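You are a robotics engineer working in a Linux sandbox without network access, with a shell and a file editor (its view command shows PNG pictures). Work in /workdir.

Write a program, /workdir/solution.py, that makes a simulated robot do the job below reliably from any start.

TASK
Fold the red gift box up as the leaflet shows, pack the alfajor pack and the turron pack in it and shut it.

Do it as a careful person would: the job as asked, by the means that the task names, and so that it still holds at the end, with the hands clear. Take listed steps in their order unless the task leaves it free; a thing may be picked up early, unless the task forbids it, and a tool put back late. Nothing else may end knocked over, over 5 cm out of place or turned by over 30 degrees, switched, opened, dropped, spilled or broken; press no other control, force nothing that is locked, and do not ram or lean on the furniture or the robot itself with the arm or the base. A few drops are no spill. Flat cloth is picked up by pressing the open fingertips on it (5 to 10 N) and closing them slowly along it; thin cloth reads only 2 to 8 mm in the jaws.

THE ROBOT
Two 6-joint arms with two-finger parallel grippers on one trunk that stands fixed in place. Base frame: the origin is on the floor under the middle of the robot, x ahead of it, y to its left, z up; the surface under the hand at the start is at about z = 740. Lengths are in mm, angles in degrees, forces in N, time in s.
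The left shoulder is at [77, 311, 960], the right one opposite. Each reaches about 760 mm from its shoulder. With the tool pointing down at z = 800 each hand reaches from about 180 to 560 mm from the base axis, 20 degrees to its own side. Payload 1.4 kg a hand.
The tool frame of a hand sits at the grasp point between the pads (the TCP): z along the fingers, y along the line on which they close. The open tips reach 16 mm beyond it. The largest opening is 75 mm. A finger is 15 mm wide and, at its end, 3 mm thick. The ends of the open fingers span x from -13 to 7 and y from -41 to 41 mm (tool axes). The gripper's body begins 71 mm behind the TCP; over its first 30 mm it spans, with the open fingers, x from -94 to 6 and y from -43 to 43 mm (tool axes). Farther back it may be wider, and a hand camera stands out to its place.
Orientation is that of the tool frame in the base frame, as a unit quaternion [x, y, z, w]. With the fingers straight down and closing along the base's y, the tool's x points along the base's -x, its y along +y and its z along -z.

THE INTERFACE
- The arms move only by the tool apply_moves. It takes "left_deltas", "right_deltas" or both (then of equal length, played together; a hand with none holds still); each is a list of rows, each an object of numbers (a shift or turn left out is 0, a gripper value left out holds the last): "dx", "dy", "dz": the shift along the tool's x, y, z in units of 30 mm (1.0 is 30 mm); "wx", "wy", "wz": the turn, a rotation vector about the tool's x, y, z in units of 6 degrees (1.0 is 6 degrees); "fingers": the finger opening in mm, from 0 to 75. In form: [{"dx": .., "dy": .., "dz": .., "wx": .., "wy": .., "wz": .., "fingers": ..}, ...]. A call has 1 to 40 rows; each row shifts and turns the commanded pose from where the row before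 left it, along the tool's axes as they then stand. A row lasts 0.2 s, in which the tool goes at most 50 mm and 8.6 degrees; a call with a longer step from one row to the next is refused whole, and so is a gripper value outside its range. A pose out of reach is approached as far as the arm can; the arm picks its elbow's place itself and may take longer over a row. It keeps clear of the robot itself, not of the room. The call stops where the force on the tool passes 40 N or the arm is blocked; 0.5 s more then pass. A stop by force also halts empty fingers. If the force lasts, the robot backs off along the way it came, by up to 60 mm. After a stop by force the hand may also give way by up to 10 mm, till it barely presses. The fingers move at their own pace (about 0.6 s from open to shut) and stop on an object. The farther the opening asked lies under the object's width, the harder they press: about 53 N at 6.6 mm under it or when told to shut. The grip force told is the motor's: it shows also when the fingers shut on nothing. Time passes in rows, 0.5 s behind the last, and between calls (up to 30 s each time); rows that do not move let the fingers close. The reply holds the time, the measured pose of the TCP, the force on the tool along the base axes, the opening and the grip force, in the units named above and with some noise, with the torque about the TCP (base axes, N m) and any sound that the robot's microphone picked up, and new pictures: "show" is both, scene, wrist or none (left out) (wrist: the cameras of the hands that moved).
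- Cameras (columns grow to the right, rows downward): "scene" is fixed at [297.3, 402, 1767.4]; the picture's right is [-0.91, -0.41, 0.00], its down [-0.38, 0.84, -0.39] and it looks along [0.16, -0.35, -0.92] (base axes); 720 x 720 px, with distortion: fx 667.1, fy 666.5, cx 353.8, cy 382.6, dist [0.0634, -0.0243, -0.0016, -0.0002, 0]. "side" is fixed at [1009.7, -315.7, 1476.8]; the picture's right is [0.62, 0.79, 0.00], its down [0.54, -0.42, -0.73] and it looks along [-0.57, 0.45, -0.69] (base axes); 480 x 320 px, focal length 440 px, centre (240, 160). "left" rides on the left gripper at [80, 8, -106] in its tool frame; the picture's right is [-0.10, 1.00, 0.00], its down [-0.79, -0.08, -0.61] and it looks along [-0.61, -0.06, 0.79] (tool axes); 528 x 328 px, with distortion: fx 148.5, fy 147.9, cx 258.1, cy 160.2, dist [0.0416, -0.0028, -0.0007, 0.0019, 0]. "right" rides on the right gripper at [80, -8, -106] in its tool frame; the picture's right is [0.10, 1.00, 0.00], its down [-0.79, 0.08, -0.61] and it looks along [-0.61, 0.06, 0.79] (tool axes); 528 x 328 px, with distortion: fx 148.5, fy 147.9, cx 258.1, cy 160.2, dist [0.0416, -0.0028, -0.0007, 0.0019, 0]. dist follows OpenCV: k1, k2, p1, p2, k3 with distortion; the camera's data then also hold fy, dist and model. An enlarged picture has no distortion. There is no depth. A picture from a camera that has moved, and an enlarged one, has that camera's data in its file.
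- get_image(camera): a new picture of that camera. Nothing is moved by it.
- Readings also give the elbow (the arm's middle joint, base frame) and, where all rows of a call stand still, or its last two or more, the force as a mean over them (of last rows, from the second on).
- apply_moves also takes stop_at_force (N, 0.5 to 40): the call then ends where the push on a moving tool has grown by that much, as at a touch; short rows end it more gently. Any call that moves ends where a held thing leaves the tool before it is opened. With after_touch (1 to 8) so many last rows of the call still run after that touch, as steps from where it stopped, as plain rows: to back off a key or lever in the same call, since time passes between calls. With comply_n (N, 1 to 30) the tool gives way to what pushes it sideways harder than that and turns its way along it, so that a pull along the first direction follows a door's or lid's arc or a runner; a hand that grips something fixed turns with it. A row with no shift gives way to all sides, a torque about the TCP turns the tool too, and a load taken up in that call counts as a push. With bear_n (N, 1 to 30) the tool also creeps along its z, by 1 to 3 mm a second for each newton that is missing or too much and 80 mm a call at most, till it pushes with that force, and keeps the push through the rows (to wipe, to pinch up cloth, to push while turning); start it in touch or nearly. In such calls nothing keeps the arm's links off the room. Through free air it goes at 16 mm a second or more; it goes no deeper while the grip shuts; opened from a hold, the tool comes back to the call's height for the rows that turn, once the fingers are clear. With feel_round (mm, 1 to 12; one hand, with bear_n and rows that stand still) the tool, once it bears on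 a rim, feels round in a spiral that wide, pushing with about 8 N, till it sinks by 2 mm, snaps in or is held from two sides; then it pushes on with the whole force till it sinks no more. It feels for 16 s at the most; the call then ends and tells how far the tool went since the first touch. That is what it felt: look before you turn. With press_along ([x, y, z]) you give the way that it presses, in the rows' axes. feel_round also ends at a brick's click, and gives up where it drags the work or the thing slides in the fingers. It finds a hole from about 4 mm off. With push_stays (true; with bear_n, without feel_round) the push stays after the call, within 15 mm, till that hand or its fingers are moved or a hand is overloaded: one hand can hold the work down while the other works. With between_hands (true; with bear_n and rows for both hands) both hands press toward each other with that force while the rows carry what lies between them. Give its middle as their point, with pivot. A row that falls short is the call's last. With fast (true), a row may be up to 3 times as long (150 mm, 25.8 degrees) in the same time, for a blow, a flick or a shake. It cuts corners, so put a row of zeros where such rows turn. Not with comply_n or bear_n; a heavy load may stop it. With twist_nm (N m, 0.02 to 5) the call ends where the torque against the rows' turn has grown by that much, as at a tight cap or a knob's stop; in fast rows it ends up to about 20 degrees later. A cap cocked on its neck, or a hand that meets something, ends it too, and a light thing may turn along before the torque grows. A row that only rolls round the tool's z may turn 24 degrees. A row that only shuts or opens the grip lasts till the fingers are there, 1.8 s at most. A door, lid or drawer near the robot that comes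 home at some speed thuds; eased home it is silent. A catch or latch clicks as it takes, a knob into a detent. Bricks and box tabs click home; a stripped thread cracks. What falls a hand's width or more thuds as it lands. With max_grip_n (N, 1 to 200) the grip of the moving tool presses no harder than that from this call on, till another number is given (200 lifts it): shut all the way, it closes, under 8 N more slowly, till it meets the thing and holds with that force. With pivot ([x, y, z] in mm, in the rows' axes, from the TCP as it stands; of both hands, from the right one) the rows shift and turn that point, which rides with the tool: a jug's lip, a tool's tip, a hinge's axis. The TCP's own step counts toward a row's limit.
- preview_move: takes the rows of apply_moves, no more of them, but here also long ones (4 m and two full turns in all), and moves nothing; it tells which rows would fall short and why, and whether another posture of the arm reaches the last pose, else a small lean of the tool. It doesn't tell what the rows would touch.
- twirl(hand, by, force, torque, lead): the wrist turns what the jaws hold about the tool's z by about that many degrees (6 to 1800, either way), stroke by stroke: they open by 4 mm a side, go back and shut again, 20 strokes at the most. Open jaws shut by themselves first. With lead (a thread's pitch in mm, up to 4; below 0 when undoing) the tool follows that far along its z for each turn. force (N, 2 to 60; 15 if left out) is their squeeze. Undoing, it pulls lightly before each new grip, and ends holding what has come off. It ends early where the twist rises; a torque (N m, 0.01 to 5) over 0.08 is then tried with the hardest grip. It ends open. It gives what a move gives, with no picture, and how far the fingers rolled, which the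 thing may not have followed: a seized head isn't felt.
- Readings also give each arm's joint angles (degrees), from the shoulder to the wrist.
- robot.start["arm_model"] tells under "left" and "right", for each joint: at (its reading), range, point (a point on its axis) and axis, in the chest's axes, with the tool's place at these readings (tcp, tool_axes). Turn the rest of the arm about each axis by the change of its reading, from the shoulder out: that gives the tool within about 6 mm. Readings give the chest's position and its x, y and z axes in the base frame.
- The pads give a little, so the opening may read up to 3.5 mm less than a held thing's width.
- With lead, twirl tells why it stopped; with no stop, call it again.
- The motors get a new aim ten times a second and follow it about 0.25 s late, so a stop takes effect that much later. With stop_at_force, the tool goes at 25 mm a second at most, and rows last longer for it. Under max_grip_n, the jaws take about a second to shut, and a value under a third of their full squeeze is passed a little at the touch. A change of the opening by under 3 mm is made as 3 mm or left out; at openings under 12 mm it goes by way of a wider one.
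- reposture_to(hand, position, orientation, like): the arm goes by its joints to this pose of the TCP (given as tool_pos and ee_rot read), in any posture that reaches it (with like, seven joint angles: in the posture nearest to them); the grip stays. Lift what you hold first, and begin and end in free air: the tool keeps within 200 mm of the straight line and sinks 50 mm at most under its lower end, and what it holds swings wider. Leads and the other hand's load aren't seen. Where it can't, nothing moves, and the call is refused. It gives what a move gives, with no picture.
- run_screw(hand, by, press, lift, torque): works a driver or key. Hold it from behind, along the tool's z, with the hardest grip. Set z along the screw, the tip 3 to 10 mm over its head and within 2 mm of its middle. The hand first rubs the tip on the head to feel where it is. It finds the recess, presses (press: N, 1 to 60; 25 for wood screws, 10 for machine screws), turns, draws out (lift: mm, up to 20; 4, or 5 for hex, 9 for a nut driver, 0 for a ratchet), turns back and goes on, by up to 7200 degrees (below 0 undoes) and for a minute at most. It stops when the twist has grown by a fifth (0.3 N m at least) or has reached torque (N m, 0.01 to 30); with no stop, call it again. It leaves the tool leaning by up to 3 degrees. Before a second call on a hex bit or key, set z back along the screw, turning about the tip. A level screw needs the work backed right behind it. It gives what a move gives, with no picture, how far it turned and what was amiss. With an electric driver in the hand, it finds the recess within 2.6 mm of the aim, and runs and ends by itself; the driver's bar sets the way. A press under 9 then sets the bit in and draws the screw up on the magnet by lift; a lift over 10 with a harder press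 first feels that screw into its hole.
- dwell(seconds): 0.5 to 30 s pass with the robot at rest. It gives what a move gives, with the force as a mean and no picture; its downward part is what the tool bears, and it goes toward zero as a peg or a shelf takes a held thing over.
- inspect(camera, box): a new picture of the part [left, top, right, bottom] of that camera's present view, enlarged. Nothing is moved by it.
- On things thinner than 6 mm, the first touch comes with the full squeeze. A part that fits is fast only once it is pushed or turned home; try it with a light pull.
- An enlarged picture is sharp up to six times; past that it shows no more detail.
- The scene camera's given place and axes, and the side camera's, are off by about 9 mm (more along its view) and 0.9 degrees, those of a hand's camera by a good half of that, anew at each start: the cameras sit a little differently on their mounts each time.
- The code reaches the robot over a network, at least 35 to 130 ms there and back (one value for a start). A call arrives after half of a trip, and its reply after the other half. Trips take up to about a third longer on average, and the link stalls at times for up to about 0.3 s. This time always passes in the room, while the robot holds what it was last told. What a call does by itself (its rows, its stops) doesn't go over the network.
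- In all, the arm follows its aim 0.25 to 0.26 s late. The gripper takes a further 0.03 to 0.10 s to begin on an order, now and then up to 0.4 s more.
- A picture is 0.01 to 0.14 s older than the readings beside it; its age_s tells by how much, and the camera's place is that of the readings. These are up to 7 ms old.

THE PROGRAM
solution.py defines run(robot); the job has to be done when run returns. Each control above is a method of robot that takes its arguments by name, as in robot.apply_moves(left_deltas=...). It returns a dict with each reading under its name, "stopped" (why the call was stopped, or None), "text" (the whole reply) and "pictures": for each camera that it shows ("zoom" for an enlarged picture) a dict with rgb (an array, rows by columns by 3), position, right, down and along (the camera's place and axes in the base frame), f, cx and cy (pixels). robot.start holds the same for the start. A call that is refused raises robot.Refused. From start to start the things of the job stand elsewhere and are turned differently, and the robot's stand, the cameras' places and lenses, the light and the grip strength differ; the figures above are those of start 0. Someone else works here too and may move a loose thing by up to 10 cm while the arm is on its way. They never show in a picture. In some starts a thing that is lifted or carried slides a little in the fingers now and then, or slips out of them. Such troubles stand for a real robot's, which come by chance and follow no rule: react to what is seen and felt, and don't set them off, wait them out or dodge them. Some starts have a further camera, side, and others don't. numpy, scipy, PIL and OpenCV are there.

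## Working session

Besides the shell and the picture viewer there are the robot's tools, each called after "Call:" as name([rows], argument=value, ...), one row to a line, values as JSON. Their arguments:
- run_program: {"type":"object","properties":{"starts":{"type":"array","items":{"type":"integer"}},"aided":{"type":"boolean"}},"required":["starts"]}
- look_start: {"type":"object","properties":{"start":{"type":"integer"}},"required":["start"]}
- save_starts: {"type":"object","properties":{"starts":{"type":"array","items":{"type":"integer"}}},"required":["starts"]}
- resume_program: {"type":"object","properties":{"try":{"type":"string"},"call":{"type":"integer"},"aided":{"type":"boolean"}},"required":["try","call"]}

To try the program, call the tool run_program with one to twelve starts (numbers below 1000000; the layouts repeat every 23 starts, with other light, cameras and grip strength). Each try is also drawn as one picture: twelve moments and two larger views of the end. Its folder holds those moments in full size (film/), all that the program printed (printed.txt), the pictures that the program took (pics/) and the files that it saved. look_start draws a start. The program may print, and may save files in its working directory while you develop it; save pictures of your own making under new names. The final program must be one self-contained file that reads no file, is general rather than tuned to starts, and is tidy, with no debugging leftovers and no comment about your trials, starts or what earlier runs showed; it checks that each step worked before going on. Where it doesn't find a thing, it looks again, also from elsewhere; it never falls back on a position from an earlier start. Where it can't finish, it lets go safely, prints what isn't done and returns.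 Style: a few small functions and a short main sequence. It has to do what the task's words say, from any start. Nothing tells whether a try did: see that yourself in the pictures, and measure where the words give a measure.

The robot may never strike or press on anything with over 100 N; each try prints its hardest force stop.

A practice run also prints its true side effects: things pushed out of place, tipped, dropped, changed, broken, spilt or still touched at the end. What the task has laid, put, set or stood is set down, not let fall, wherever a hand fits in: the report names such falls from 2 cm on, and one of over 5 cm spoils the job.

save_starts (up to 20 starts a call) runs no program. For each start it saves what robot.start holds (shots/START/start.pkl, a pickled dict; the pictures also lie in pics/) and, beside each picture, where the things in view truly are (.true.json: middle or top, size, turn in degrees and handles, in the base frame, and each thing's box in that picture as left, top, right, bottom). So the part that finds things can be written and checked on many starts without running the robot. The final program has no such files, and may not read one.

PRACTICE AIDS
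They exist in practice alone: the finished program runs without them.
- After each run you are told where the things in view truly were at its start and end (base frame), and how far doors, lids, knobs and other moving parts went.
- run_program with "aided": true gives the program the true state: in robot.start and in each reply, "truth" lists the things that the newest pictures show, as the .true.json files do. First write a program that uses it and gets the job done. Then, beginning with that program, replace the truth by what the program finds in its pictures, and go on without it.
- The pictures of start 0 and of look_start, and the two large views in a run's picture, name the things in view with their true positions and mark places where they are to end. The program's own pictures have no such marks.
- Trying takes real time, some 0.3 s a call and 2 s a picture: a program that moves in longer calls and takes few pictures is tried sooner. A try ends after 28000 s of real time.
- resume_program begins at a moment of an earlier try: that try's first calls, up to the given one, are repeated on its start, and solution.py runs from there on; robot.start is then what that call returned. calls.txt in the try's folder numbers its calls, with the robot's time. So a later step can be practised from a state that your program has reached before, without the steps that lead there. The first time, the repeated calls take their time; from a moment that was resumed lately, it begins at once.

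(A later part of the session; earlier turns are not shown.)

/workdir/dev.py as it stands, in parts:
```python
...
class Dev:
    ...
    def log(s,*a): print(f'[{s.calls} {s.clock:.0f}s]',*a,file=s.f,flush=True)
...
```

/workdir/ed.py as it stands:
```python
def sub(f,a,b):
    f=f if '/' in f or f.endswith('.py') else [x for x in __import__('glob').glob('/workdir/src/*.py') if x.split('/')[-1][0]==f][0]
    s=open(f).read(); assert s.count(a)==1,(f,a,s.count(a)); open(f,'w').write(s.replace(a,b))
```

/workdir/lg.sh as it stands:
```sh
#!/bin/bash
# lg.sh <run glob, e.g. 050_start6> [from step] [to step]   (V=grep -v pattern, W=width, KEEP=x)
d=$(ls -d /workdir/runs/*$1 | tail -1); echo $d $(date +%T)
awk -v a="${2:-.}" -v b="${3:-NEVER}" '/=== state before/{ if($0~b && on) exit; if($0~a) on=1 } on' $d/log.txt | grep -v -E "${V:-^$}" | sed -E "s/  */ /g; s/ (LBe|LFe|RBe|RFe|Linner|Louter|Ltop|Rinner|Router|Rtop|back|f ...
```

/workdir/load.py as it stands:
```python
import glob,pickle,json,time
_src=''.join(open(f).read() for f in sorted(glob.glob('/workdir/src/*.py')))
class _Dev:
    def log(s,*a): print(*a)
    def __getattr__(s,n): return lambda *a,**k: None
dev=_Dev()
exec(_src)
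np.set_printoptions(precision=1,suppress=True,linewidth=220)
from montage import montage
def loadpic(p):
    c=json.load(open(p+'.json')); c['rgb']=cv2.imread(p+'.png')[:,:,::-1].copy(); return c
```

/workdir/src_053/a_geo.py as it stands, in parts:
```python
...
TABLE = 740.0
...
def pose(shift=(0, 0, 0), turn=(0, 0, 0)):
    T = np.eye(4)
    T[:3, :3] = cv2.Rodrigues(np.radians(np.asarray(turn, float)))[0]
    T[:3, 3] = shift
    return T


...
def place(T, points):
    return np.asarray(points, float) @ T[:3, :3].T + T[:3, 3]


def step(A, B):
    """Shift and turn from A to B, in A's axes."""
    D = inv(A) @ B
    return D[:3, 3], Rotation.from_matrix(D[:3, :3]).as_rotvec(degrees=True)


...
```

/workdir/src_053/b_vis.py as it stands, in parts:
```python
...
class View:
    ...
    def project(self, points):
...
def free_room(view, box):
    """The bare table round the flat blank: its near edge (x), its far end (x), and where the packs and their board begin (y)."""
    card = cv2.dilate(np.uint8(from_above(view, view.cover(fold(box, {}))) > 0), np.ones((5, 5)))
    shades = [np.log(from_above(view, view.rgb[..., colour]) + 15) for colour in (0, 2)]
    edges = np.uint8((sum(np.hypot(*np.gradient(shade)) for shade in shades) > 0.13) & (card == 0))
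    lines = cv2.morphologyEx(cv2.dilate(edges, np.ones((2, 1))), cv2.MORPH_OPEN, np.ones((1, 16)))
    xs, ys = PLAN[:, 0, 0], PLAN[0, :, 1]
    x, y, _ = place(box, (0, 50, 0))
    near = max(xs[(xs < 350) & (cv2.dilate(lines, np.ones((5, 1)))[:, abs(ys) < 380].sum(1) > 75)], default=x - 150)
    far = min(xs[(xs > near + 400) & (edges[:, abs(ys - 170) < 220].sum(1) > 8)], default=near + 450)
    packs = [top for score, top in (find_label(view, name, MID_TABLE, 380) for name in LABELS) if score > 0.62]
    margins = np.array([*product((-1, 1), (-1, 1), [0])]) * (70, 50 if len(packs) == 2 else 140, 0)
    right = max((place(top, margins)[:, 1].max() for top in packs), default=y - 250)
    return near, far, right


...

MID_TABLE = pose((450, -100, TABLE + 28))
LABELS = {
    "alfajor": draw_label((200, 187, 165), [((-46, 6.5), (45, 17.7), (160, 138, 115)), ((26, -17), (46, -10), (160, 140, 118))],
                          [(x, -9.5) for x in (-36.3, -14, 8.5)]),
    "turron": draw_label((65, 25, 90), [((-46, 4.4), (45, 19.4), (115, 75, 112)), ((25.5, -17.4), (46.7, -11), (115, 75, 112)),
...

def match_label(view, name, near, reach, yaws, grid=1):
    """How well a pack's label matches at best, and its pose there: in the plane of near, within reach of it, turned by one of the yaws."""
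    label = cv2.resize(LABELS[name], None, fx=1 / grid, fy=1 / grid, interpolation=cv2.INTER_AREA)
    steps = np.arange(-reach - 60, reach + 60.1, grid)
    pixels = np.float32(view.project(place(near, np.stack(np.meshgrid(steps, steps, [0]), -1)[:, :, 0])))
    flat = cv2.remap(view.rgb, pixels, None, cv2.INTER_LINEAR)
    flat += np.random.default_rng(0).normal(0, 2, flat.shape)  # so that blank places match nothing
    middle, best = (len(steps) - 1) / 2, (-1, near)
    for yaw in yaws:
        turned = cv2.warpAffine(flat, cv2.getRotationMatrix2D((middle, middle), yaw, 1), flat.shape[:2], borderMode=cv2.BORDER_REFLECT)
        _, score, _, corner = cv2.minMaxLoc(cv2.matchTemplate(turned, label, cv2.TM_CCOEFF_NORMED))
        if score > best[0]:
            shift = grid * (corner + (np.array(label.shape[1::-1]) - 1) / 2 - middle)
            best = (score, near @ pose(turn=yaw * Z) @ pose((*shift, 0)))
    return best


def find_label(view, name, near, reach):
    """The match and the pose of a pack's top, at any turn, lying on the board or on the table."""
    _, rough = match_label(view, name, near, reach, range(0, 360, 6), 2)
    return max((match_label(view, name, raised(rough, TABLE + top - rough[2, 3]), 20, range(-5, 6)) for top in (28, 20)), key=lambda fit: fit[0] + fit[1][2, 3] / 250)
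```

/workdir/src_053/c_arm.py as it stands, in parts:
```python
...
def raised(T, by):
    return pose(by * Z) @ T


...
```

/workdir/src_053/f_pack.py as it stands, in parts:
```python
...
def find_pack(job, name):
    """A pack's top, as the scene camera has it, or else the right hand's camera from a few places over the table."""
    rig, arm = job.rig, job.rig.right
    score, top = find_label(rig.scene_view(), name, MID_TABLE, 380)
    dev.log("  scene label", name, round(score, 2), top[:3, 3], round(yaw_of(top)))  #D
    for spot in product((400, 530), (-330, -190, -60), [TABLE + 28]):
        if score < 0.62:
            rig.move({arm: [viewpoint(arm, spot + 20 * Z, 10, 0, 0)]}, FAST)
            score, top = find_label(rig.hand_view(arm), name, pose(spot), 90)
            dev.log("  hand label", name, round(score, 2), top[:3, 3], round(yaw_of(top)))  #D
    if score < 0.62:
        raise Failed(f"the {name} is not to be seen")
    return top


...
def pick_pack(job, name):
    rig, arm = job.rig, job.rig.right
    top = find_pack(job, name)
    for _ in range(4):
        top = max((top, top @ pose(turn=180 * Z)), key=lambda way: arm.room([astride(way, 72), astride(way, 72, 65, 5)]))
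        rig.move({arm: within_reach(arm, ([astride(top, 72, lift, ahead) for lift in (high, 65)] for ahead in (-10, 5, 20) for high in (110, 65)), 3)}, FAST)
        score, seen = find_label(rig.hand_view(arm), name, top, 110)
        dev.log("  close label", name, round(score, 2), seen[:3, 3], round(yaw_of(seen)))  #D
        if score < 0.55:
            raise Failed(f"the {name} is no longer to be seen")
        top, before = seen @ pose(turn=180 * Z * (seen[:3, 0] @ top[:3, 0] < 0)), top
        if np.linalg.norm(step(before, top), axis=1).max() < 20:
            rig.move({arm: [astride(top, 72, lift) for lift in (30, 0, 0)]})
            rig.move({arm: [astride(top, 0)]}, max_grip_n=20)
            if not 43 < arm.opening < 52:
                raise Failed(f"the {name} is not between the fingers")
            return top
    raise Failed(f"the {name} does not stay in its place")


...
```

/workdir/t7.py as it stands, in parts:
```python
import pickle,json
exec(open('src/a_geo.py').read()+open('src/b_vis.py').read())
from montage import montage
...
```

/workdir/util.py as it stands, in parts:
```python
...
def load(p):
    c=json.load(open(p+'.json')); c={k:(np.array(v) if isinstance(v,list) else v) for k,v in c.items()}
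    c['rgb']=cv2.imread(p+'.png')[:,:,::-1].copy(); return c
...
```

View /workdir/v/a.png

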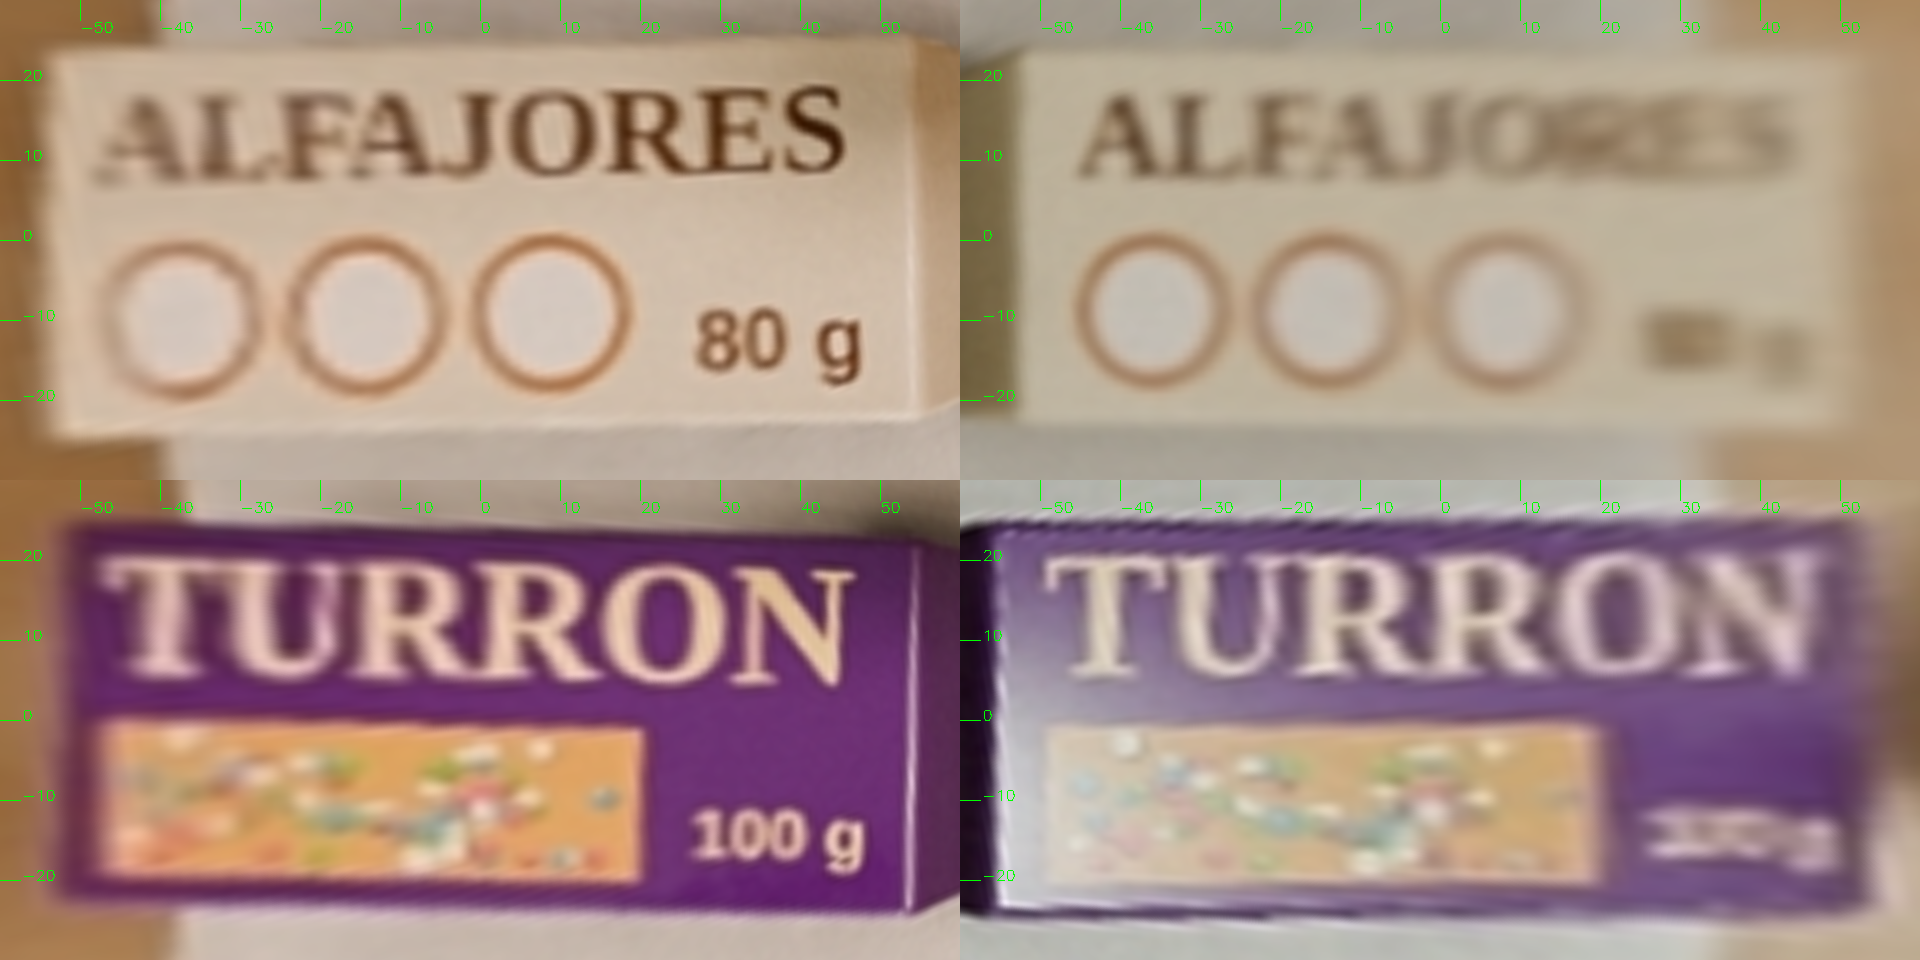

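```bash
cd /workdir && cat > lab.py <<'EOF'
def draw_label(ground, ink, name, cuts, foot, bars=(), rings=()):
    """A pack's top, a pixel to the millimetre: its name (letters between the cuts along x, from foot up to y = 19), bars and rings."""
    def pixel(x, y):
        return int(4 * x + 210), int(4 * y + 96)

    label = np.full((192, 420, 3), ground, np.float32)
    for letter, begin, end in zip(name, cuts, cuts[1:]):
        glyph = cv2.putText(np.zeros((90, 90), np.uint8), letter, (6, 78), cv2.FONT_HERSHEY_TRIPLEX, 3, 1, 5)
        x, y, width, height = cv2.boundingRect(glyph)
        (left, low), (right, high) = pixel(begin + 0.3, foot), pixel(end - 0.3, 19)
        label[low:high, left:right][cv2.resize(glyph[y + height:y:-1, x:x + width], (right - left, high - low)) > 0] = ink
    for a, b, colour in bars:
        cv2.rectangle(label, pixel(*a), pixel(*b), colour, -1)
    for ring in rings:
        cv2.circle(label, pixel(*ring), 37, (205, 198, 197), -1)
        cv2.circle(label, pixel(*ring), 37, (165, 110, 60), 7)
    return cv2.resize(label, (105, 48), interpolation=cv2.INTER_AREA)

LABELS = {
    "alfajor": draw_label((200, 187, 165), (105, 70, 40), "ALFAJORES", (-46, -34, -24, -15, -4.5, 3, 15, 27.5, 37.5, 46), 7.5,
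                          [((27, -16), (38, -9), (160, 138, 115)), ((42, -18), (47, -11), (160, 138, 115))], [(x, -9.5) for x in (-36.3, -14, 8.5)]),
    "turron": draw_label((85, 35, 105), (205, 180, 165), "TURRON", np.linspace(-47.5, 46.5, 7), 5,
                         [((26, -17.4), (47.5, -11.4), (140, 105, 135)), ((-47, -19.9), (19.7, -0.4), (195, 155, 105))]),
}
EOF
cat > t42.py <<'EOF'
src=open('t40.py').read().split("if __name__")[0]
exec(src); exec(open('lab.py').read())
cv2.imwrite('v/b.png',cv2.resize(np.vstack([LABELS[k][::-1,:,::-1] for k in LABELS]),None,fx=6,fy=6))
C=C[:14]+C[14::1]
def prep(im,grid,lo,hi,chroma):
    im=np.log(im.clip(0)+30); im=im+chroma*(im-im.mean(2,keepdims=True))
    return cv2.GaussianBlur(im,(0,0),lo/grid)-cv2.GaussianBlur(im,(0,0),hi/grid)
def scores(view,name,near,reach,yaws,grid,lo,hi,chroma):
    label = prep(cv2.resize(LABELS[name], None, fx=1 / grid, fy=1 / grid, interpolation=cv2.INTER_AREA),grid,lo,hi,chroma)
    steps = np.arange(-reach - 60, reach + 60.1, grid)
    pixels = np.float32(view.project(place(near, np.stack(np.meshgrid(steps, steps, [0]), -1)[:, :, 0])))
    flat = cv2.remap(view.rgb, pixels, None, cv2.INTER_LINEAR)
    flat += np.random.default_rng(0).normal(0, 2, flat.shape)
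    flat=prep(flat,grid,lo*0.6,hi,chroma)
    middle=(len(steps) - 1) / 2; out=[]; m=int(4/grid); label=label[m:-m,m:-m]
    for yaw in yaws:
        turned = cv2.warpAffine(flat, cv2.getRotationMatrix2D((middle, middle), yaw, 1), flat.shape[:2], borderMode=cv2.BORDER_REFLECT)
        M=cv2.matchTemplate(turned, label, cv2.TM_CCOEFF_NORMED)
        for _ in range(2):
            _, score, _, corner = cv2.minMaxLoc(M); cv2.circle(M,corner,int(15/grid),-1,-1)
            shift = grid * (corner + (np.array(label.shape[1::-1]) - 1) / 2 - middle)
            out.append((score, near @ pose(turn=yaw * Z) @ pose((*shift, 0))))
    return sorted(out,key=lambda r:-r[0])
exec("if __name__"+open('t40.py').read().split("if __name__")[1])
EOF
export OMP_NUM_THREADS=1; time python3 t42.py "[(1.5,6,0),(1.5,6,2),(1.5,10,2),(1.2,4,2)]"
```

```text
5 hidden
(1.5, 6, 0) close alfajor true min/med 0.68 0.73 false max 0.52 margin min [0.22 0.22 0.22]
(1.5, 6, 0) close turron true min/med 0.73 0.75 false max 0.61 margin min [0.14 0.14 0.23]
(1.5, 6, 0) scene alfajor true min/med 0.62 0.71 false max 0.51 margin min [0.15 0.17 0.18]
(1.5, 6, 0) scene turron true min/med 0.62 0.74 false max 0.59 margin min [0.11 0.14 0.15]
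(1.5, 6, 2) close alfajor true min/med 0.65 0.71 false max 0.56 margin min [0.18 0.18 0.19]
(1.5, 6, 2) close turron true min/med 0.72 0.74 false max 0.63 margin min [0.1  0.12 0.19]
(1.5, 6, 2) scene alfajor true min/med 0.64 0.7 false max 0.53 margin min [0.16 0.16 0.19]
(1.5, 6, 2) scene turron true min/med 0.65 0.73 false max 0.61 margin min [0.09 0.1  0.11]
(1.5, 10, 2) close alfajor true min/med 0.6 0.72 false max 0.49 margin min [0.19 0.23 0.25]
(1.5, 10, 2) close turron true min/med 0.71 0.74 false max 0.67 margin min [0.05 0.07 0.17]
(1.5, 10, 2) scene alfajor true min/med 0.63 0.71 false max 0.45 margin min [0.21 0.26 0.26]
(1.5, 10, 2) scene turron true min/med 0.66 0.79 false max 0.69 margin min [0.05 0.09 0.1 ]
(1.2, 4, 2) close alfajor true min/med 0.59 0.61 false max 0.54 margin min [0.1  0.12 0.14]
(1.2, 4, 2) close turron true min/med 0.68 0.69 false max 0.55 margin min [0.13 0.13 0.21]
(1.2, 4, 2) scene alfajor true min/med 0.53 0.62 false max 0.5 margin min [0.1  0.11 0.11]
(1.2, 4, 2) scene turron true min/med 0.53 0.62 false max 0.5 margin min [0.1  0.11 0.12][ WARN:0@0.935] global loadsave.cpp:1063 imwrite_ Unsupported depth image for selected encoder is fallbacked to CV_8U.

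real	2m18.540s
user	4m20.420s
sys	0m1.709s
```

View /workdir/v/b.png

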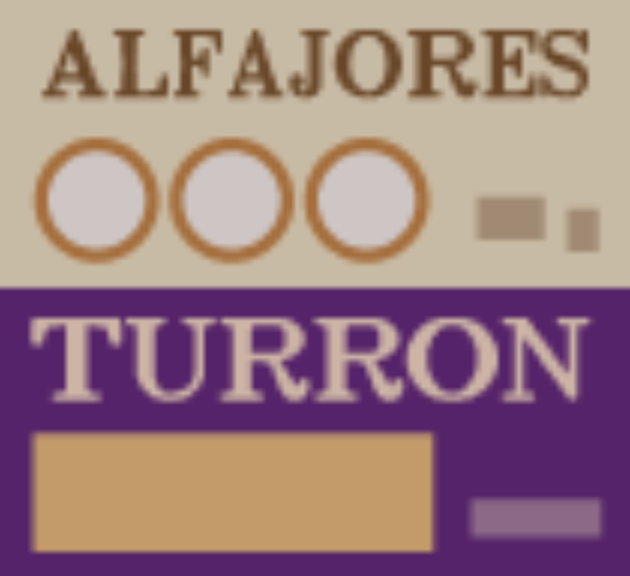

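```bash
cd /workdir && python3 - <<'EOF'
s=open('src/b_vis.py').read()
i=s.index('def draw_label('); j=s.index('def match_label(')
lab=open('lab.py').read().replace('\nLABELS = {','\n\nMID_TABLE = pose((450, -100, TABLE + 28))\nLABELS = {')
s=s[:i]+lab+'''

def detail(image, grid):
    """The print in an image with this many millimetres to the pixel, rid of shadows and glare."""
    image = np.log(image.clip(0) + 30)
    return cv2.GaussianBlur(image, (0, 0), 1.2 / grid) - cv2.GaussianBlur(image, (0, 0), 7 / grid)


'''+s[j:]
s=s.replace('''    label = cv2.resize(LABELS[name], None, fx=1 / grid, fy=1 / grid, interpolation=cv2.INTER_AREA)
''','''    margin = slice(4 // grid, -4 // grid)
    label = detail(cv2.resize(cv2.GaussianBlur(LABELS[name], (0, 0), 1), None, fx=1 / grid, fy=1 / grid), grid)[margin, margin]
''')
s=s.replace('''    flat += np.random.default_rng(0).normal(0, 2, flat.shape)  # so that blank places match nothing
''','''    flat = detail(flat + np.float32(np.random.default_rng(0).normal(0, 2, flat.shape)), grid)  # the noise keeps blank places from matching
''')
open('src/b_vis.py','w').write(s)
EOF
cat > t43.py <<'EOF'
exec(open('t40.py').read().split("def prep")[0])
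REF=pickle.load(open('labelref.pkl','rb'))
def ev(i):
    f,v,name,prev,reach=C[i]; t=time.time()
    s,p=find_label(v,name,MID_TABLE if prev is None else raised(prev,768-prev[2,3]),reach)
    ref=prev if prev is not None else REF[f,name]
    out=f'{f[5:17] if prev is not None else f} {name[0]} {s:.2f} z{p[2,3]:.0f} '+(f'd{np.linalg.norm(step(p,ref)[0][:2]):.0f}/{np.linalg.norm(step(p,ref)[1]):.0f}' if ref is not None else 'HIDDEN')
    if prev is not None and name=='alfajor' and 0: pass
    return out
with Pool(2) as p: print('; '.join(p.map(ev,range(len(C)))))
# absent: turron-less / alfajor-less views
for f,v,name,prev,reach in C[:14]:
    if name=='turron': print(f[5:17],'absent alfajor',round(find_label(v,'alfajor',prev,110)[0],2),end='; ')
for n in (0,5,9,14):
    v=[c[1] for c in C if c[0]==f'scene{n}'][0]
    print(n,'elsewhere',[round(find_label(v,k,pose((650,350,768)),300)[0],2) for k in LABELS],end='; ')
EOF
export OMP_NUM_THREADS=1; time python3 t43.py
```

```text
050_start6/p a 0.82 z768 d3/0; 050_start6/p t 0.88 z768 d3/1; 052_start17/ a 0.80 z768 d8/1; 052_start17/ t 0.74 z768 d6/1; 053_start11/ a 0.82 z768 d3/0; 053_start17/ a 0.81 z768 d5/1; 053_start17/ t 0.73 z768 d6/1; 053_start2/p a 0.74 z768 d9/0; 053_start21/ a 0.73 z768 d5/0; 053_start21/ t 0.73 z768 d9/0; 053_start22/ a 0.83 z768 d7/0; 053_start22/ t 0.79 z768 d5/0; 053_start3/p a 0.75 z768 d5/0; 053_start3/p a 0.75 z768 d6/0; 053_start3/p a 0.75 z768 d4/0; scene0 a 0.79 z768 d1/0; scene0 t 0.82 z768 d1/0; scene1 a 0.76 z760 d1/0; scene1 t 0.83 z768 d1/0; scene2 a 0.71 z768 d1/1; scene2 t 0.82 z768 d1/0; scene3 a 0.48 z768 HIDDEN; scene3 t 0.84 z768 d0/1; scene4 a 0.55 z768 HIDDEN; scene4 t 0.50 z768 HIDDEN; scene5 a 0.77 z768 d1/1; scene5 t 0.81 z768 d1/0; scene6 a 0.75 z768 d1/0; scene6 t 0.80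 z768 d1/1; scene7 a 0.78 z768 d0/1; scene7 t 0.80 z768 d1/0; scene8 a 0.47 z768 HIDDEN; scene8 t 0.64 z768 d1/1; scene9 a 0.79 z768 d0/1; scene9 t 0.84 z768 d0/0; scene10 a 0.75 z768 d0/1; scene10 t 0.81 z768 d0/0; scene11 a 0.82 z768 d0/0; scene11 t 0.80 z768 d0/0; scene12 a 0.74 z768 d1/0; scene12 t 0.80 z768 d0/0; scene13 a 0.48 z768 HIDDEN; scene13 t 0.83 z760 d6/2; scene14 a 0.79 z768 d0/1; scene14 t 0.79 z768 d1/0; scene15 a 0.73 z768 d0/0; scene15 t 0.77 z768 d1/1; scene16 a 0.76 z768 d1/1; scene16 t 0.78 z768 d1/0; scene17 a 0.77 z768 d1/1; scene17 t 0.80 z768 d1/1; scene18 a 0.81 z760 d2/1; scene18 t 0.83 z768 d0/0; scene19 a 0.82 z768 d1/0; scene19 t 0.81 z768 d1/0; scene20 a 0.80 z760 d5/0; scene20 t 0.83 z768 d1/1; scene21 a 0.75 z768 d1/0; scene21 t 0.81 z768 d1/0; scene22 a 0.77 z768 d1/0; scene22 t 0.83 z768 d1/0
050_start6/p absent alfajor 0.48; 052_start17/ absent alfajor 0.47; 053_start17/ absent alfajor 0.47; 053_start21/ absent alfajor 0.47; 053_start22/ absent alfajor 0.47; 0 elsewhere [0.47, 0.49]; 5 elsewhere [0.48, 0.45]; 9 elsewhere [0.46, 0.41]; 14 elsewhere [0.48, 0.52]; 
real	0m46.773s
user	1m18.337s
sys	0m0.849s
```

```bash
cd /workdir && python3 - <<'EOF'
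from ed import sub
sub('b','MID_TABLE = pose((450, -100, TABLE + 28))\n','MID_TABLE = pose((450, -100, TABLE + 28))\nSEEN = 0.62  # the least match of a label that is really there\n')
sub('b','if score > 0.62]','if score > SEEN]')
s=open('src/f_pack.py').read().replace('score < 0.62','score < SEEN').replace('score < 0.55','score < SEEN'); open('src/f_pack.py','w').write(s)
EOF
S='s/Linner=9. |Rinner=(9.|100) |Ltop=8. |Rtop=(79|8.) //g'; ./lg.sh 053_start17 pack_alfajor pack_turron | sed -E "$S" | head -32;  ./lg.sh 053_start11 pack_alfajor pack_turron | sed -E "$S" | head -50
```

```text
/workdir/runs/053_start17 02:55:54
[237 414s] === state before pack_alfajor call 237
[238 414s] truth ([438.0, 64.0, 741.0], -89.0, 0) Ltop=81
[238 414s] scene fit [441.2 57.8] -86.6 [215, 215] {'lid': 1}
[239 417s] L tip [232.2 484.6 961.1] off [1.7 1.8 1.1] F [-0.1 0. 1. ] w 30.0
[239 417s] R tip [231.4 -484.9 958.8] off [0.9 -2. -1.2] F [-0.5 0.8 -1.7] w 35.6
[240 420s] L tip [380.6 79.4 828. ] off [1.2 1.2 0.5] F [-0.5 -0.5 1.3] w 54.0
[241 420s] truth ([438.0, 64.0, 741.0], -89.0, 0) Rtop=80
[241 420s] scene fit [440.6 57.5] -86.5 [152, 153] {'lid': 1}
[242 420s] truth ([438.0, 64.0, 741.0], -89.0, 0) Rtop=80
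[242 420s] hand fit [441.3 54.8] -86.2 116 {'lid': 0}
[243 423s] L tip [378.8 78.2 773.7] off [-1.4 3.5 1.2] F [0.6 -0.2 0.1] w 2.0
[244 426s] L tip [374.8 136.8 773.1] off [1.2 3.1 0.6] F [-0.2 0.6 1.7] w 2.0
[245 426s] truth ([437.0, 124.0, 742.0], -88.0, 0) Rtop=80
[247 429s] L tip [333.6 132.4 841. ] off [1. 2.3 0.5] F [0.8 -0.4 0.3] w 30.0
[248 432s] L tip [228.1 485.5 959.7] off [-2.4 2.7 -0.3] F [0.4 0.2 0.8] w 30.0
[249 432s] truth ([437.0, 123.0, 741.0], -88.0, 0) Ltop=81
[249 432s] scene label alfajor 0.73 [352.5 -245. 768. ] -91
[250 436s] R tip [354. -257.8 821.6] off [1.8 -0.8 1.1] F [0.1 -0.4 1.1] w 71.6
[251 436s] truth ([437.0, 123.0, 741.0], -88.0, 0) Rtop=80
[251 436s] close label alfajor 0.69 [351.1 -241. 768. ] -92
[252 438s] R tip [351.6 -243. 756.3] off [0.7 -0.1 0.8] F [0.4 1. 0.7] w 71.6
[253 440s] R tip [350.7 -242.2 755.9] off [-0.3 0.7 0.4] F [-0.9 -0.3 0.2] w 47.6
[254 442s] R tip [349.6 -243.3 795.5] off [-1.4 -0.4 0. ] F [-0.7 -0.5 -0.6] w 44.0
[255 442s] truth ([437.0, 123.0, 741.0], -88.0, 0) Rtop=80
[255 442s] scene fit [437.2 116.7] -85.8 [223, 223] {'lid': 1}
[256 443s] !! stopped in row 1 (right hand): the held thing left the tool; the commanded pose is now the measured one
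[256 443s] R tip [350.6 -242.6 796.2] off [-52.4 -387.9 -39.3] F [0.1 0.6 -0.3] w 12.0
[256 443s] FAILED pack_alfajor a move was cut short: stopped in row 1 (right hand): the held thing left the tool; the commanded pose is now the measured one
[257 444s] L tip [227.9 484.9 959.4] off [-0.1 0. 0.1] F [0.1 -0.2 0.1] w 45.2
[257 444s] R tip [350.5 -242.8 796. ] off [-0.2 -0.1 -0.2] F [-0.4 0. -0.1] w 27.0
[258 445s] L tip [228.1 484.9 988.7] off [0.2 -0. -0.6] F [-1.2 -0.4 -0.9] w 45.2
/workdir/runs/053_start11 02:55:54
[276 466s] === state before pack_alfajor call 276
[277 466s] truth ([450.0, 62.0, 741.0], -86.0, 0) Ltop=85
[277 466s] scene fit [442.8 60.6] -86.0 [205, 206] {'lid': 0}
[278 468s] L tip [229.5 479.2 957.5] off [-1. -3.6 -2.5] F [-1.3 -0.7 -1. ] w 30.2
[278 468s] R tip [234.3 -483. 953. ] off [3.8 -0.2 -7. ] F [-0.4 -0.8 0.4] w 35.8
[279 471s] L tip [380.8 79.7 826.2] off [0.1 -0.6 -1.3] F [0. -0.1 0.6] w 54.3
[280 471s] truth ([450.0, 62.0, 741.0], -86.0, 0) Rtop=82
[280 471s] scene fit [442.5 60.6] -86.1 [194, 193] {'lid': 0}
[281 471s] truth ([450.0, 62.0, 741.0], -86.0, 0) Rtop=82
[281 471s] hand fit [444.8 58.7] -85.8 131 {'lid': -1}
[282 475s] L tip [385. 76.3 771.9] off [1.4 -2. -0.6] F [0.4 0.1 0.8] w 2.1
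[283 478s] L tip [377.6 131.5 772.4] off [4. -2.2 -0.1] F [1.1 -2.3 4.5] w 2.1
[284 478s] truth ([447.0, 120.0, 742.0], -85.0, 1) Rtop=82
[286 481s] L tip [335.1 128.3 835.9] off [2.6 -1.8 -4.6] F [1.1 -0.9 -0.4] w 30.1
[287 483s] L tip [228.1 482.6 955.9] off [-2.4 -0.2 -4.1] F [-1.1 -0.5 -0.3] w 30.1
[288 483s] truth ([446.0, 120.0, 741.0], -85.0, 0) Ltop=85
[288 483s] scene label alfajor 0.76 [419. -187.3 768. ] 104
[289 488s] R tip [427.7 -198.4 817. ] off [5.8 0.6 -3.5] F [0.5 -0.9 0. ] w 71.8
[290 488s] truth ([446.0, 120.0, 741.0], -85.0, 0) Rtop=82
[290 488s] close label alfajor 0.79 [418. -189.6 768. ] 104
[291 490s] R tip [421.9 -191. 749.7] off [3.4 0.5 -5.8] F [0.6 0. -0.5] w 71.8
[292 492s] R tip [420.7 -190.6 749.5] off [2.2 1. -6. ] F [-0.4 0.1 1.3] w 47.7
[293 493s] R tip [419.1 -191.1 787.4] off [0.6 0.5 -8.1] F [-0.4 0. -2.6] w 47.7
[294 493s] truth ([446.0, 120.0, 741.0], -85.0, 0) Rtop=82
[294 493s] scene fit [439.7 118.9] -85.4 [213, 212] {'lid': 0}
[295 500s] R tip [404.2 145.4 832.2] off [-1.1 -1.8 -3.3] F [-1.6 -2. -1.2] w 47.7
[296 500s] truth ([446.0, 120.0, 741.0], -85.0, 0) Rtop=82
[296 500s] scene fit [439.2 118.8] -85.3 [201, 200] {'lid': 0}
[297 500s] truth ([446.0, 120.0, 741.0], -85.0, 0) Rtop=82
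[297 500s] hand fit [440.7 120.3] -86.7 67 {'lid': -1}
[298 507s] R tip [412.8 -192. 760.1] off [-5.6 -0.4 4.6] F [-0.7 -2.6 6.4] w 47.7
[298 507s] FAILED pack_alfajor the right hand cannot reach [436. 151. 837.]
[299 508s] L tip [227.3 482.5 951.1] off [-1.8 -0.8 -4.2] F [-0.5 0. 0.7] w 45.1
[299 508s] R tip [406.4 -193.4 757.8] off [-6.2 -1.6 -1.5] F [1.7 -0.4 -0.9] w 62.9
[300 510s] L tip [224.9 482.5 977.2] off [-2.3 -0.4 -3.9] F [-1. -0.1 -0.6] w 45.1
[301 511s] L tip [230.6 483.1 956.1] off [0.1 0.3 -3.9] F [-0.6 -1.2 -1.1] w 45.1
[302 512s] R tip [409.5 -232.5 800.1] off [-6.3 -2.2 -3.7] F [0.1 0.9 -1.6] w 62.7
[303 513s] !! right hand out of reach, approached as far as the arm can: row 1 (row 1: joint 6 at its end (1 is at the shoulder); short by 4.0 mm and 1.0 degrees)
[303 513s] R tip [407. -233.1 799.8] off [176.5 249.8 -160.2] F [0. -1.3 0. ] w 62.7
[304 513s] truth ([418.0, -54.0, 828.0], -72.0, 69) flap=3
[304 513s] scene fit [440.7 120.3] -86.7 [0, 1] {'lid': 0}
[304 513s] FAILED pack_alfajor the box is not to be seen
[305 515s] L tip [231. 483.7 956.3] off [-0.2 0.1 -0. ] F [-0.8 0.5 -0.2] w 60.1
[305 515s] R tip [406.9 -232.6 800.2] off [-0.1 0.2 0.4] F [0.4 0.2 0.9] w 74.8
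[306 516s] L tip [229.9 482.3 984.3] off [-1.2 -1.5 -2.1] F [-1.3 -0.4 -1.4] w 60.1
[307 517s] L tip [229.5 480.5 960.3] off [-1. -2.3 0.3] F [-0.4 0.1 -0.2] w 60.1
[308 518s] R tip [407. -232.7 800.2] off [0.2 -0.1 0.2] F [0.6 -0.2 0.1] w 74.8
[309 521s] R tip [229.1 -482.7 959. ] off [-1.4 0.1 -1. ] F [-0.1 -0.1 0.3] w 74.8
[310 521s] truth ([418.0, -54.0, 828.0], -72.0, 69) flap=3
```

```bash
cd /workdir && cat > offs.py <<'EOF'
import sys,re,glob,numpy as np
np.set_printoptions(precision=1,suppress=True)
for d in sorted(glob.glob(f'runs/{sys.argv[1]}*')):
    R={'L':[],'R':[]}
    for l in open(d+'/log.txt'):
        m=re.search(r'([LR]) tip \[(.*)\] off \[(.*)\] F \[(.*)\] w',l)
        if m:
            t,o,f=[np.array(m[i].split(),float) for i in (2,3,4)]
            if np.linalg.norm(f)<4 and np.linalg.norm(o)<20 and 775<t[2]<900: R[m[1]].append(o)
    print(d[5:].ljust(12),*[f'{k} n={len(v)} mean {np.mean(v,0)} sd {np.std(v,0)}' for k,v in R.items() if v])
EOF
python3 offs.py 05[0-3]
```

```text
050_start0   L n=50 mean [ 0.4 -0.2 -0.5] sd [0.9 1.2 1.1] R n=24 mean [ 0.2 -0.5 -0.5] sd [1.1 0.9 1.2]
050_start15  L n=51 mean [ 0.2 -0.7 -0.9] sd [1.5 1.4 1.5] R n=35 mean [-0.4  0.7 -0.3] sd [1.3 1.1 1.6]
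050_start22  L n=63 mean [-0.1  0.9  0.7] sd [1.5 1.6 2. ] R n=33 mean [-0.3 -0.8  0.5] sd [1.6 1.7 1.6]
050_start3   L n=27 mean [-1.   0.4  0.2] sd [2.1 1.1 1.3] R n=8 mean [-1.1 -0.3 -0.3] sd [1.3 1.4 1.4]
050_start6   L n=60 mean [-0.6  0.5  0.8] sd [1.4 1.2 1.7] R n=35 mean [-0.6  0.5 -1. ] sd [2.2 1.3 2.8]
050_start7   L n=51 mean [ 0.  -0.4  0.3] sd [1.5 1.7 2.9] R n=28 mean [-0.2 -0.1  0.5] sd [2.  1.3 2.3]
051_start22  L n=13 mean [ 0.2  0.3 -0.8] sd [1.3 1.7 0.8] R n=9 mean [-1.  -1.2 -0.2] sd [1.4 2.  1.1]
051_start3   L n=8 mean [-1.2  0.6  0.1] sd [3.3 1.3 0.7] R n=8 mean [-1.  -0.  -0.2] sd [1.3 1.5 1.2]
051_start6   L n=10 mean [-0.5  0.5 -0.3] sd [0.7 1.  0.7] R n=10 mean [-0.9  0.2 -1.4] sd [0.5 1.2 1. ]
052_start0   L n=18 mean [-0.2  0.4  0.3] sd [1.  1.2 1.3] R n=12 mean [-0.1  0.4 -0.4] sd [0.6 1.  0.9]
052_start13  L n=19 mean [-0.2 -0.2 -0.2] sd [1.3 1.4 1.5] R n=13 mean [ 0.1 -0.9 -1.1] sd [1.2 1.7 1.3]
052_start15  L n=28 mean [0.7 0.1 0.4] sd [1.8 1.5 1.2] R n=14 mean [-0.2  0.1  0.3] sd [1.1 1.  2. ]
052_start17  L n=58 mean [-0.4 -0.2  0.1] sd [2.3 1.3 1.9] R n=44 mean [-0.1  0.2  0.7] sd [1.4 1.7 1.7]
052_start22  L n=45 mean [-0.4  0.1  0.3] sd [2.  1.6 2.1] R n=13 mean [-0.4  0.2 -0.4] sd [1.5 1.8 1.6]
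052_start3   L n=44 mean [-2.1  1.6 -1.1] sd [2.5 1.8 1.8] R n=23 mean [-0.3 -1.1 -0.6] sd [1.6 1.2 1.9]
052_start4  
052_start7   L n=20 mean [ 0.9  0.4 -0. ] sd [1.5 1.6 1.4] R n=12 mean [-0.1 -0.1  0.5] sd [1.1 1.6 1.6]
053_start1   L n=13 mean [0.7 1.2 1.2] sd [3.1 1.2 1.7] R n=12 mean [-0.5 -0.5 -0.5] sd [1.2 0.8 1.6]
053_start11  L n=42 mean [ 0.2 -0.1 -1.7] sd [1.8 1.2 1.7] R n=31 mean [ 0.6  0.2 -2.9] sd [2.7 2.1 3.4]
053_start17  L n=60 mean [0.1 1.1 0.6] sd [1.5 1.2 1.7] R n=53 mean [-0.7  0.4  0.2] sd [1.5 1.5 1.7]
053_start2   L n=43 mean [-0.1  0.6  0.3] sd [1.5 1.1 1.3] R n=36 mean [ 0.1  0.4 -0.5] sd [1.3 1.6 1.7]
053_start21  L n=62 mean [-1.4  0.2 -0.8] sd [3.  1.2 2.3] R n=47 mean [-0.8  0.4 -0.7] sd [1.1 1.  1.7]
053_start22  L n=42 mean [-0.1  0.6 -0. ] sd [1.7 1.5 1.7] R n=37 mean [ 0.  -0.2 -0.5] sd [1.6 1.9 1.8]
053_start3   L n=45 mean [-1.4  0.8 -1.4] sd [3.2 1.9 3.8] R n=38 mean [ 0.5 -0.4 -0.8] sd [2.2 2.  2. ]
053_start4   L n=75 mean [-0.7  1.  -1.9] sd [2.5 1.9 4.4] R n=38 mean [-1.5 -0.4 -1.8] sd [3.  2.6 2.8]
```

```bash
cd /workdir && ls runs/053_start17/pics | grep -E "^2[789]|^30" | grep png | tr '\n' ' '; grep -n -E "^25[2-6] " runs/053_start17/calls.txt; ls runs/053_start11/pics | grep png | tail -22 | tr '\n' ' '
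```

```text
270_scene.png 273_scene.png 274_left.png 277_zoom.png 281_scene.png 283_right.png 287_scene.png 294_scene.png 295_scene.png 296_scene.png 298_right.png 302_scene.png 304_scene.png 305_right.png 309_scene.png 252:252 438.5 s apply_moves
253:253 440.5 s apply_moves
254:254 441.6 s apply_moves
255:255 441.7 s get_image
256:256 443.2 s apply_moves
279_scene.png 280_left.png 283_zoom.png 286_scene.png 288_scene.png 289_left.png 290_right.png 294_left.png 296_left.png 300_left.png 304_scene.png 307_scene.png 308_left.png 311_zoom.png 315_scene.png 317_right.png 321_scene.png 323_scene.png 324_right.png 331_scene.png 337_scene.png 338_scene.png 
```

```bash
cd /workdir && grep -E "R tip|!!|===" runs/053_start11/log.txt | sed -E 's/  +/ /g; s/\[ /[/g' | cut -c1-120 | awk 'NR<=75' | cut -c1-110
```

```text
[0 0s] === state before survey call 0
[2 2s] R tip [230.7 -482.9 961.7] off [0.2 -0.1 1.7] F [0.9 0.6 -0.4] w 75.0
[3 2s] === state before learn_arms call 3
[20 30s] R tip [354.4 31.9 842.9] off [2.5 -3.6 -1.1] F [-0.1 -0.9 -0.6] w 75.0
[22 32s] R tip [363.4 -51.3 845.5] off [1.1 0.2 -1.8] F [-2.7 -1.1 -0.3] w 75.0
[24 33s] R tip [477.1 18.7 843.5] off [-1. -1.7 -3. ] F [0.7 0.4 -0.5] w 75.0
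[26 35s] R tip [402.2 16.5 841.6] off [-2.8 -2.7 -4.2] F [-1.7 -0.5 -0.9] w 75.0
[28 37s] R tip [321.7 89.1 842. ] off [-2.3 -0.3 -3.6] F [-0.9 -1.8 0.1] w 75.0
[30 38s] R tip [264.7 98.5 845.6] off [-0.1 -2.2 0.5] F [-1. -1.3 0.5] w 75.0
[32 40s] R tip [323.8 55.9 843.5] off [0.6 -0.1 -1.4] F [0. 2.2 0. ] w 75.0
[34 42s] R tip [232.6 -488.9 962.1] off [2.1 -6. 2.1] F [1.3 -0.9 0.9] w 75.0
[35 42s] === state before loosen_front call 35
[37 54s] R tip [304.4 22.3 774.6] off [3.5 -4.9 6.5] F [0.1 0.4 1.3] w 0.0
[39 55s] R tip [302.6 24.7 745.7] off [1.8 -2.5 2.6] F [0. -1.4 0.6] w 0.0
[40 56s] R tip [301.7 25.5 742.5] off [0.9 -1.7 -0.7] F [-0.2 -0.6 0.7] w 0.0
[41 57s] R tip [301.8 25.2 741.2] off [1. -2. -2.] F [-0.5 -0.4 3.4] w 0.0
[42 58s] R tip [302. 25.9 743.7] off [1.2 -1.3 0.5] F [0.8 0.1 9.8] w 0.0
[43 63s] !! stopped in row 22 (left hand): the force on the tool passed its limit at 40 N (the readings are fr
[43 63s] R tip [508.6 71.4 748.1] off [-15.5 -49.9 1. ] F [1.7 0.5 1. ] w 0.0
[44 64s] R tip [510.1 71. 748.7] off [2.4 -0.2 1.6] F [0.8 0.7 3. ] w 14.8
[47 68s] R tip [478.1 49.1 795.8] off [-3.7 -1. -1. ] F [0.6 1.8 -0.2] w 15.0
[48 71s] R tip [227.2 -486. 967. ] off [-3.3 -3.2 7. ] F [0.3 -0.2 0.8] w 15.0
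[51 75s] R tip [417. -12.7 775.7] off [-5.6 -4.3 6.4] F [-1.5 -2. 0.5] w 0.0
[53 77s] R tip [416.5 -10. 745.6] off [-6.2 -1.6 1.4] F [0.5 0.7 0.3] w 0.0
[54 78s] R tip [416.5 -10.8 744.2] off [-6.1 -2.4 -0.1] F [0.7 0.5 3.2] w 0.0
[55 79s] R tip [416.5 -10.4 744.5] off [-6.1 -2. 0.2] F [1.2 0.3 6.6] w 0.0
[56 80s] R tip [416. -11.4 743.8] off [-6.6 -3. -0.5] F [-0.6 -0.9 8.7] w 0.0
[57 83s] !! stopped in row 12 (right hand): the force on the tool passed its limit at 40 N (the readings are f
[57 83s] R tip [469.2 -5.6 745.6] off [-60.7 -36.6 -0.6] F [-0.1 0.8 3.4] w 0.1
[58 84s] R tip [467.8 -4.2 745.3] off [-0.9 2.1 0.7] F [-2. -1.6 4. ] w 15.3
[61 88s] R tip [458.4 -14. 796.5] off [3.7 2.3 -5.3] F [2.1 0.9 -1.5] w 15.3
[62 91s] R tip [230.6 -477.6 951.4] off [0.1 5.2 -8.6] F [-1.1 1.5 -0.4] w 15.3
[65 95s] R tip [472.7 9.1 765.4] off [1.5 5.3 -4.7] F [-2.4 -1.5 1. ] w 0.0
[67 97s] R tip [472.8 8.4 747. ] off [1.6 4.6 1.9] F [-0.2 -0.2 7.5] w 0.0
[68 98s] R tip [471.9 8.2 745.9] off [0.7 4.4 0.7] F [-3. -1.8 11.3] w 0.0
[69 98s] R tip [473.7 8.5 746.8] off [2.5 4.7 1.7] F [-0.2 -0.1 14.1] w 0.0
[70 99s] R tip [473.2 7.9 744.4] off [2. 4.1 -0.8] F [-1.3 -0.8 13.5] w 0.0
[71 101s] R tip [519.6 18.9 746.8] off [-10.3 -2.6 0.7] F [-8.2 -7.2 22.2] w 0.0
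[72 103s] R tip [520. 19.7 828.3] off [2.3 1.5 -3. ] F [1.7 1.2 0. ] w 0.0
[74 106s] R tip [518.7 7.2 770. ] off [3.5 -4.7 -0.8] F [-2.2 -1.5 -0.1] w 0.0
[76 108s] R tip [518.1 11.2 745. ] off [2.9 -0.8 -0.9] F [-2.7 -2.5 4. ] w 0.0
[77 108s] R tip [519.4 13.2 746.9] off [4.2 1.2 1. ] F [-0.4 -0.3 9.5] w 0.0
[78 109s] R tip [518.2 12.2 744.3] off [3. 0.3 -1.5] F [-1.5 -1.9 9.4] w 0.0
[79 110s] R tip [518.4 12.3 746.2] off [3.2 0.3 0.3] F [-3. -2.9 13.6] w 0.0
[80 111s] R tip [528.7 18.7 745.7] off [-1.2 -2.8 -0.4] F [-6.8 -4.7 14.1] w 0.0
[81 113s] R tip [530. 18.5 829.2] off [2.1 0.2 -3.2] F [1.1 1. 0.1] w 0.0
[83 116s] R tip [231. -485.7 950.8] off [0.5 -2.8 -9.2] F [0.7 -0.7 1.5] w 0.0
[105 148s] === state before loosen_flap call 105
[116 164s] === state before raise_back_wall call 116
[117 166s] R tip [403.7 75.3 799. ] off [5.5 5.4 4. ] F [-1.2 0.8 1.5] w 0.0
[119 169s] R tip [404.6 73.2 743.6] off [2.8 2.4 -1.4] F [-0.8 -0.4 0.2] w 0.0
[120 170s] R tip [404.1 73.8 742.9] off [2.3 2.9 -2.1] F [-0.1 0.3 5.5] w 0.0
[121 170s] R tip [404.2 75. 745.5] off [2.4 4.1 0.5] F [1.7 -2.4 14.2] w 0.0
[122 171s] R tip [403.7 75.3 745.2] off [1.9 4.4 0.2] F [0.8 -1.1 17. ] w 0.0
[134 208s] R tip [400.6 76.2 825.9] off [-0.5 -0.4 -4.1] F [0.6 0.7 0.2] w 0.0
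[134 208s] === state before raise_front_wall call 134
[136 211s] R tip [385.2 -36. 794.3] off [-0.4 3.2 -5.7] F [0.5 -0.8 -0.1] w 0.0
[141 218s] R tip [373.9 74.4 773.2] off [0.2 -3.1 -4.8] F [0. -6.1 3. ] w 0.0
[144 227s] R tip [384.7 -18. 804.7] off [1.1 1.2 -5.3] F [-0.3 0.5 -1.2] w 0.0
[147 233s] R tip [230. -479.2 952.2] off [-0.5 3.6 -7.8] F [1.2 1.1 -0.2] w 0.0
[147 233s] === state before fold_left_ears call 147
[149 236s] R tip [230.9 -482.2 954.6] off [0.4 0.7 -5.4] F [-0.4 0.2 0.7] w 0.0
[159 256s] R tip [441.5 -45.9 770.5] off [-1.4 1.5 -3.6] F [0.5 0.7 -0.2] w 0.0
[162 258s] R tip [450.2 -50. 744.1] off [-0.7 2.7 -0.1] F [-2.5 -1.2 6.4] w 0.0
[163 259s] R tip [451.5 -49.4 745.1] off [0.7 3.3 0.9] F [-0.5 0.9 11.9] w 0.0
[164 260s] R tip [450.9 -49.6 743.8] off [0.1 3.1 -0.4] F [-2.4 -0.8 17.5] w 0.0
[165 261s] R tip [451.5 -47.7 746. ] off [0.6 5. 1.8] F [-0.1 0.3 23.2] w 0.0
[174 285s] R tip [450.5 -48.1 793.1] off [2.1 1.8 -5.4] F [0.3 -0.1 0.1] w 0.0
[178 289s] === state before fold_right_ears call 178
[180 292s] R tip [373. -33.6 797.4] off [3.8 -0.3 -3.3] F [-0.1 0.3 1. ] w 0.0
[187 301s] R tip [416.6 67.1 769.8] off [-0.2 2.3 -2.8] F [-2.4 -1.1 1.2] w 0.0
[190 307s] R tip [407.3 -33.3 774.1] off [0.9 0.5 -6.5] F [0.3 0.7 -0.8] w 0.0
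[191 313s] R tip [485. 71.5 773.3] off [-0.6 -0.3 -3.3] F [-1. -2.3 0.7] w 0.0
[194 319s] R tip [520.1 -22.1 780.6] off [3.3 0.5 -0.6] F [-0.1 -0.3 0.5] w 0.0
[196 323s] R tip [372.3 -33.3 797. ] off [2.7 3.1 -3.7] F [1.4 0.6 -1.3] w 0.0
```

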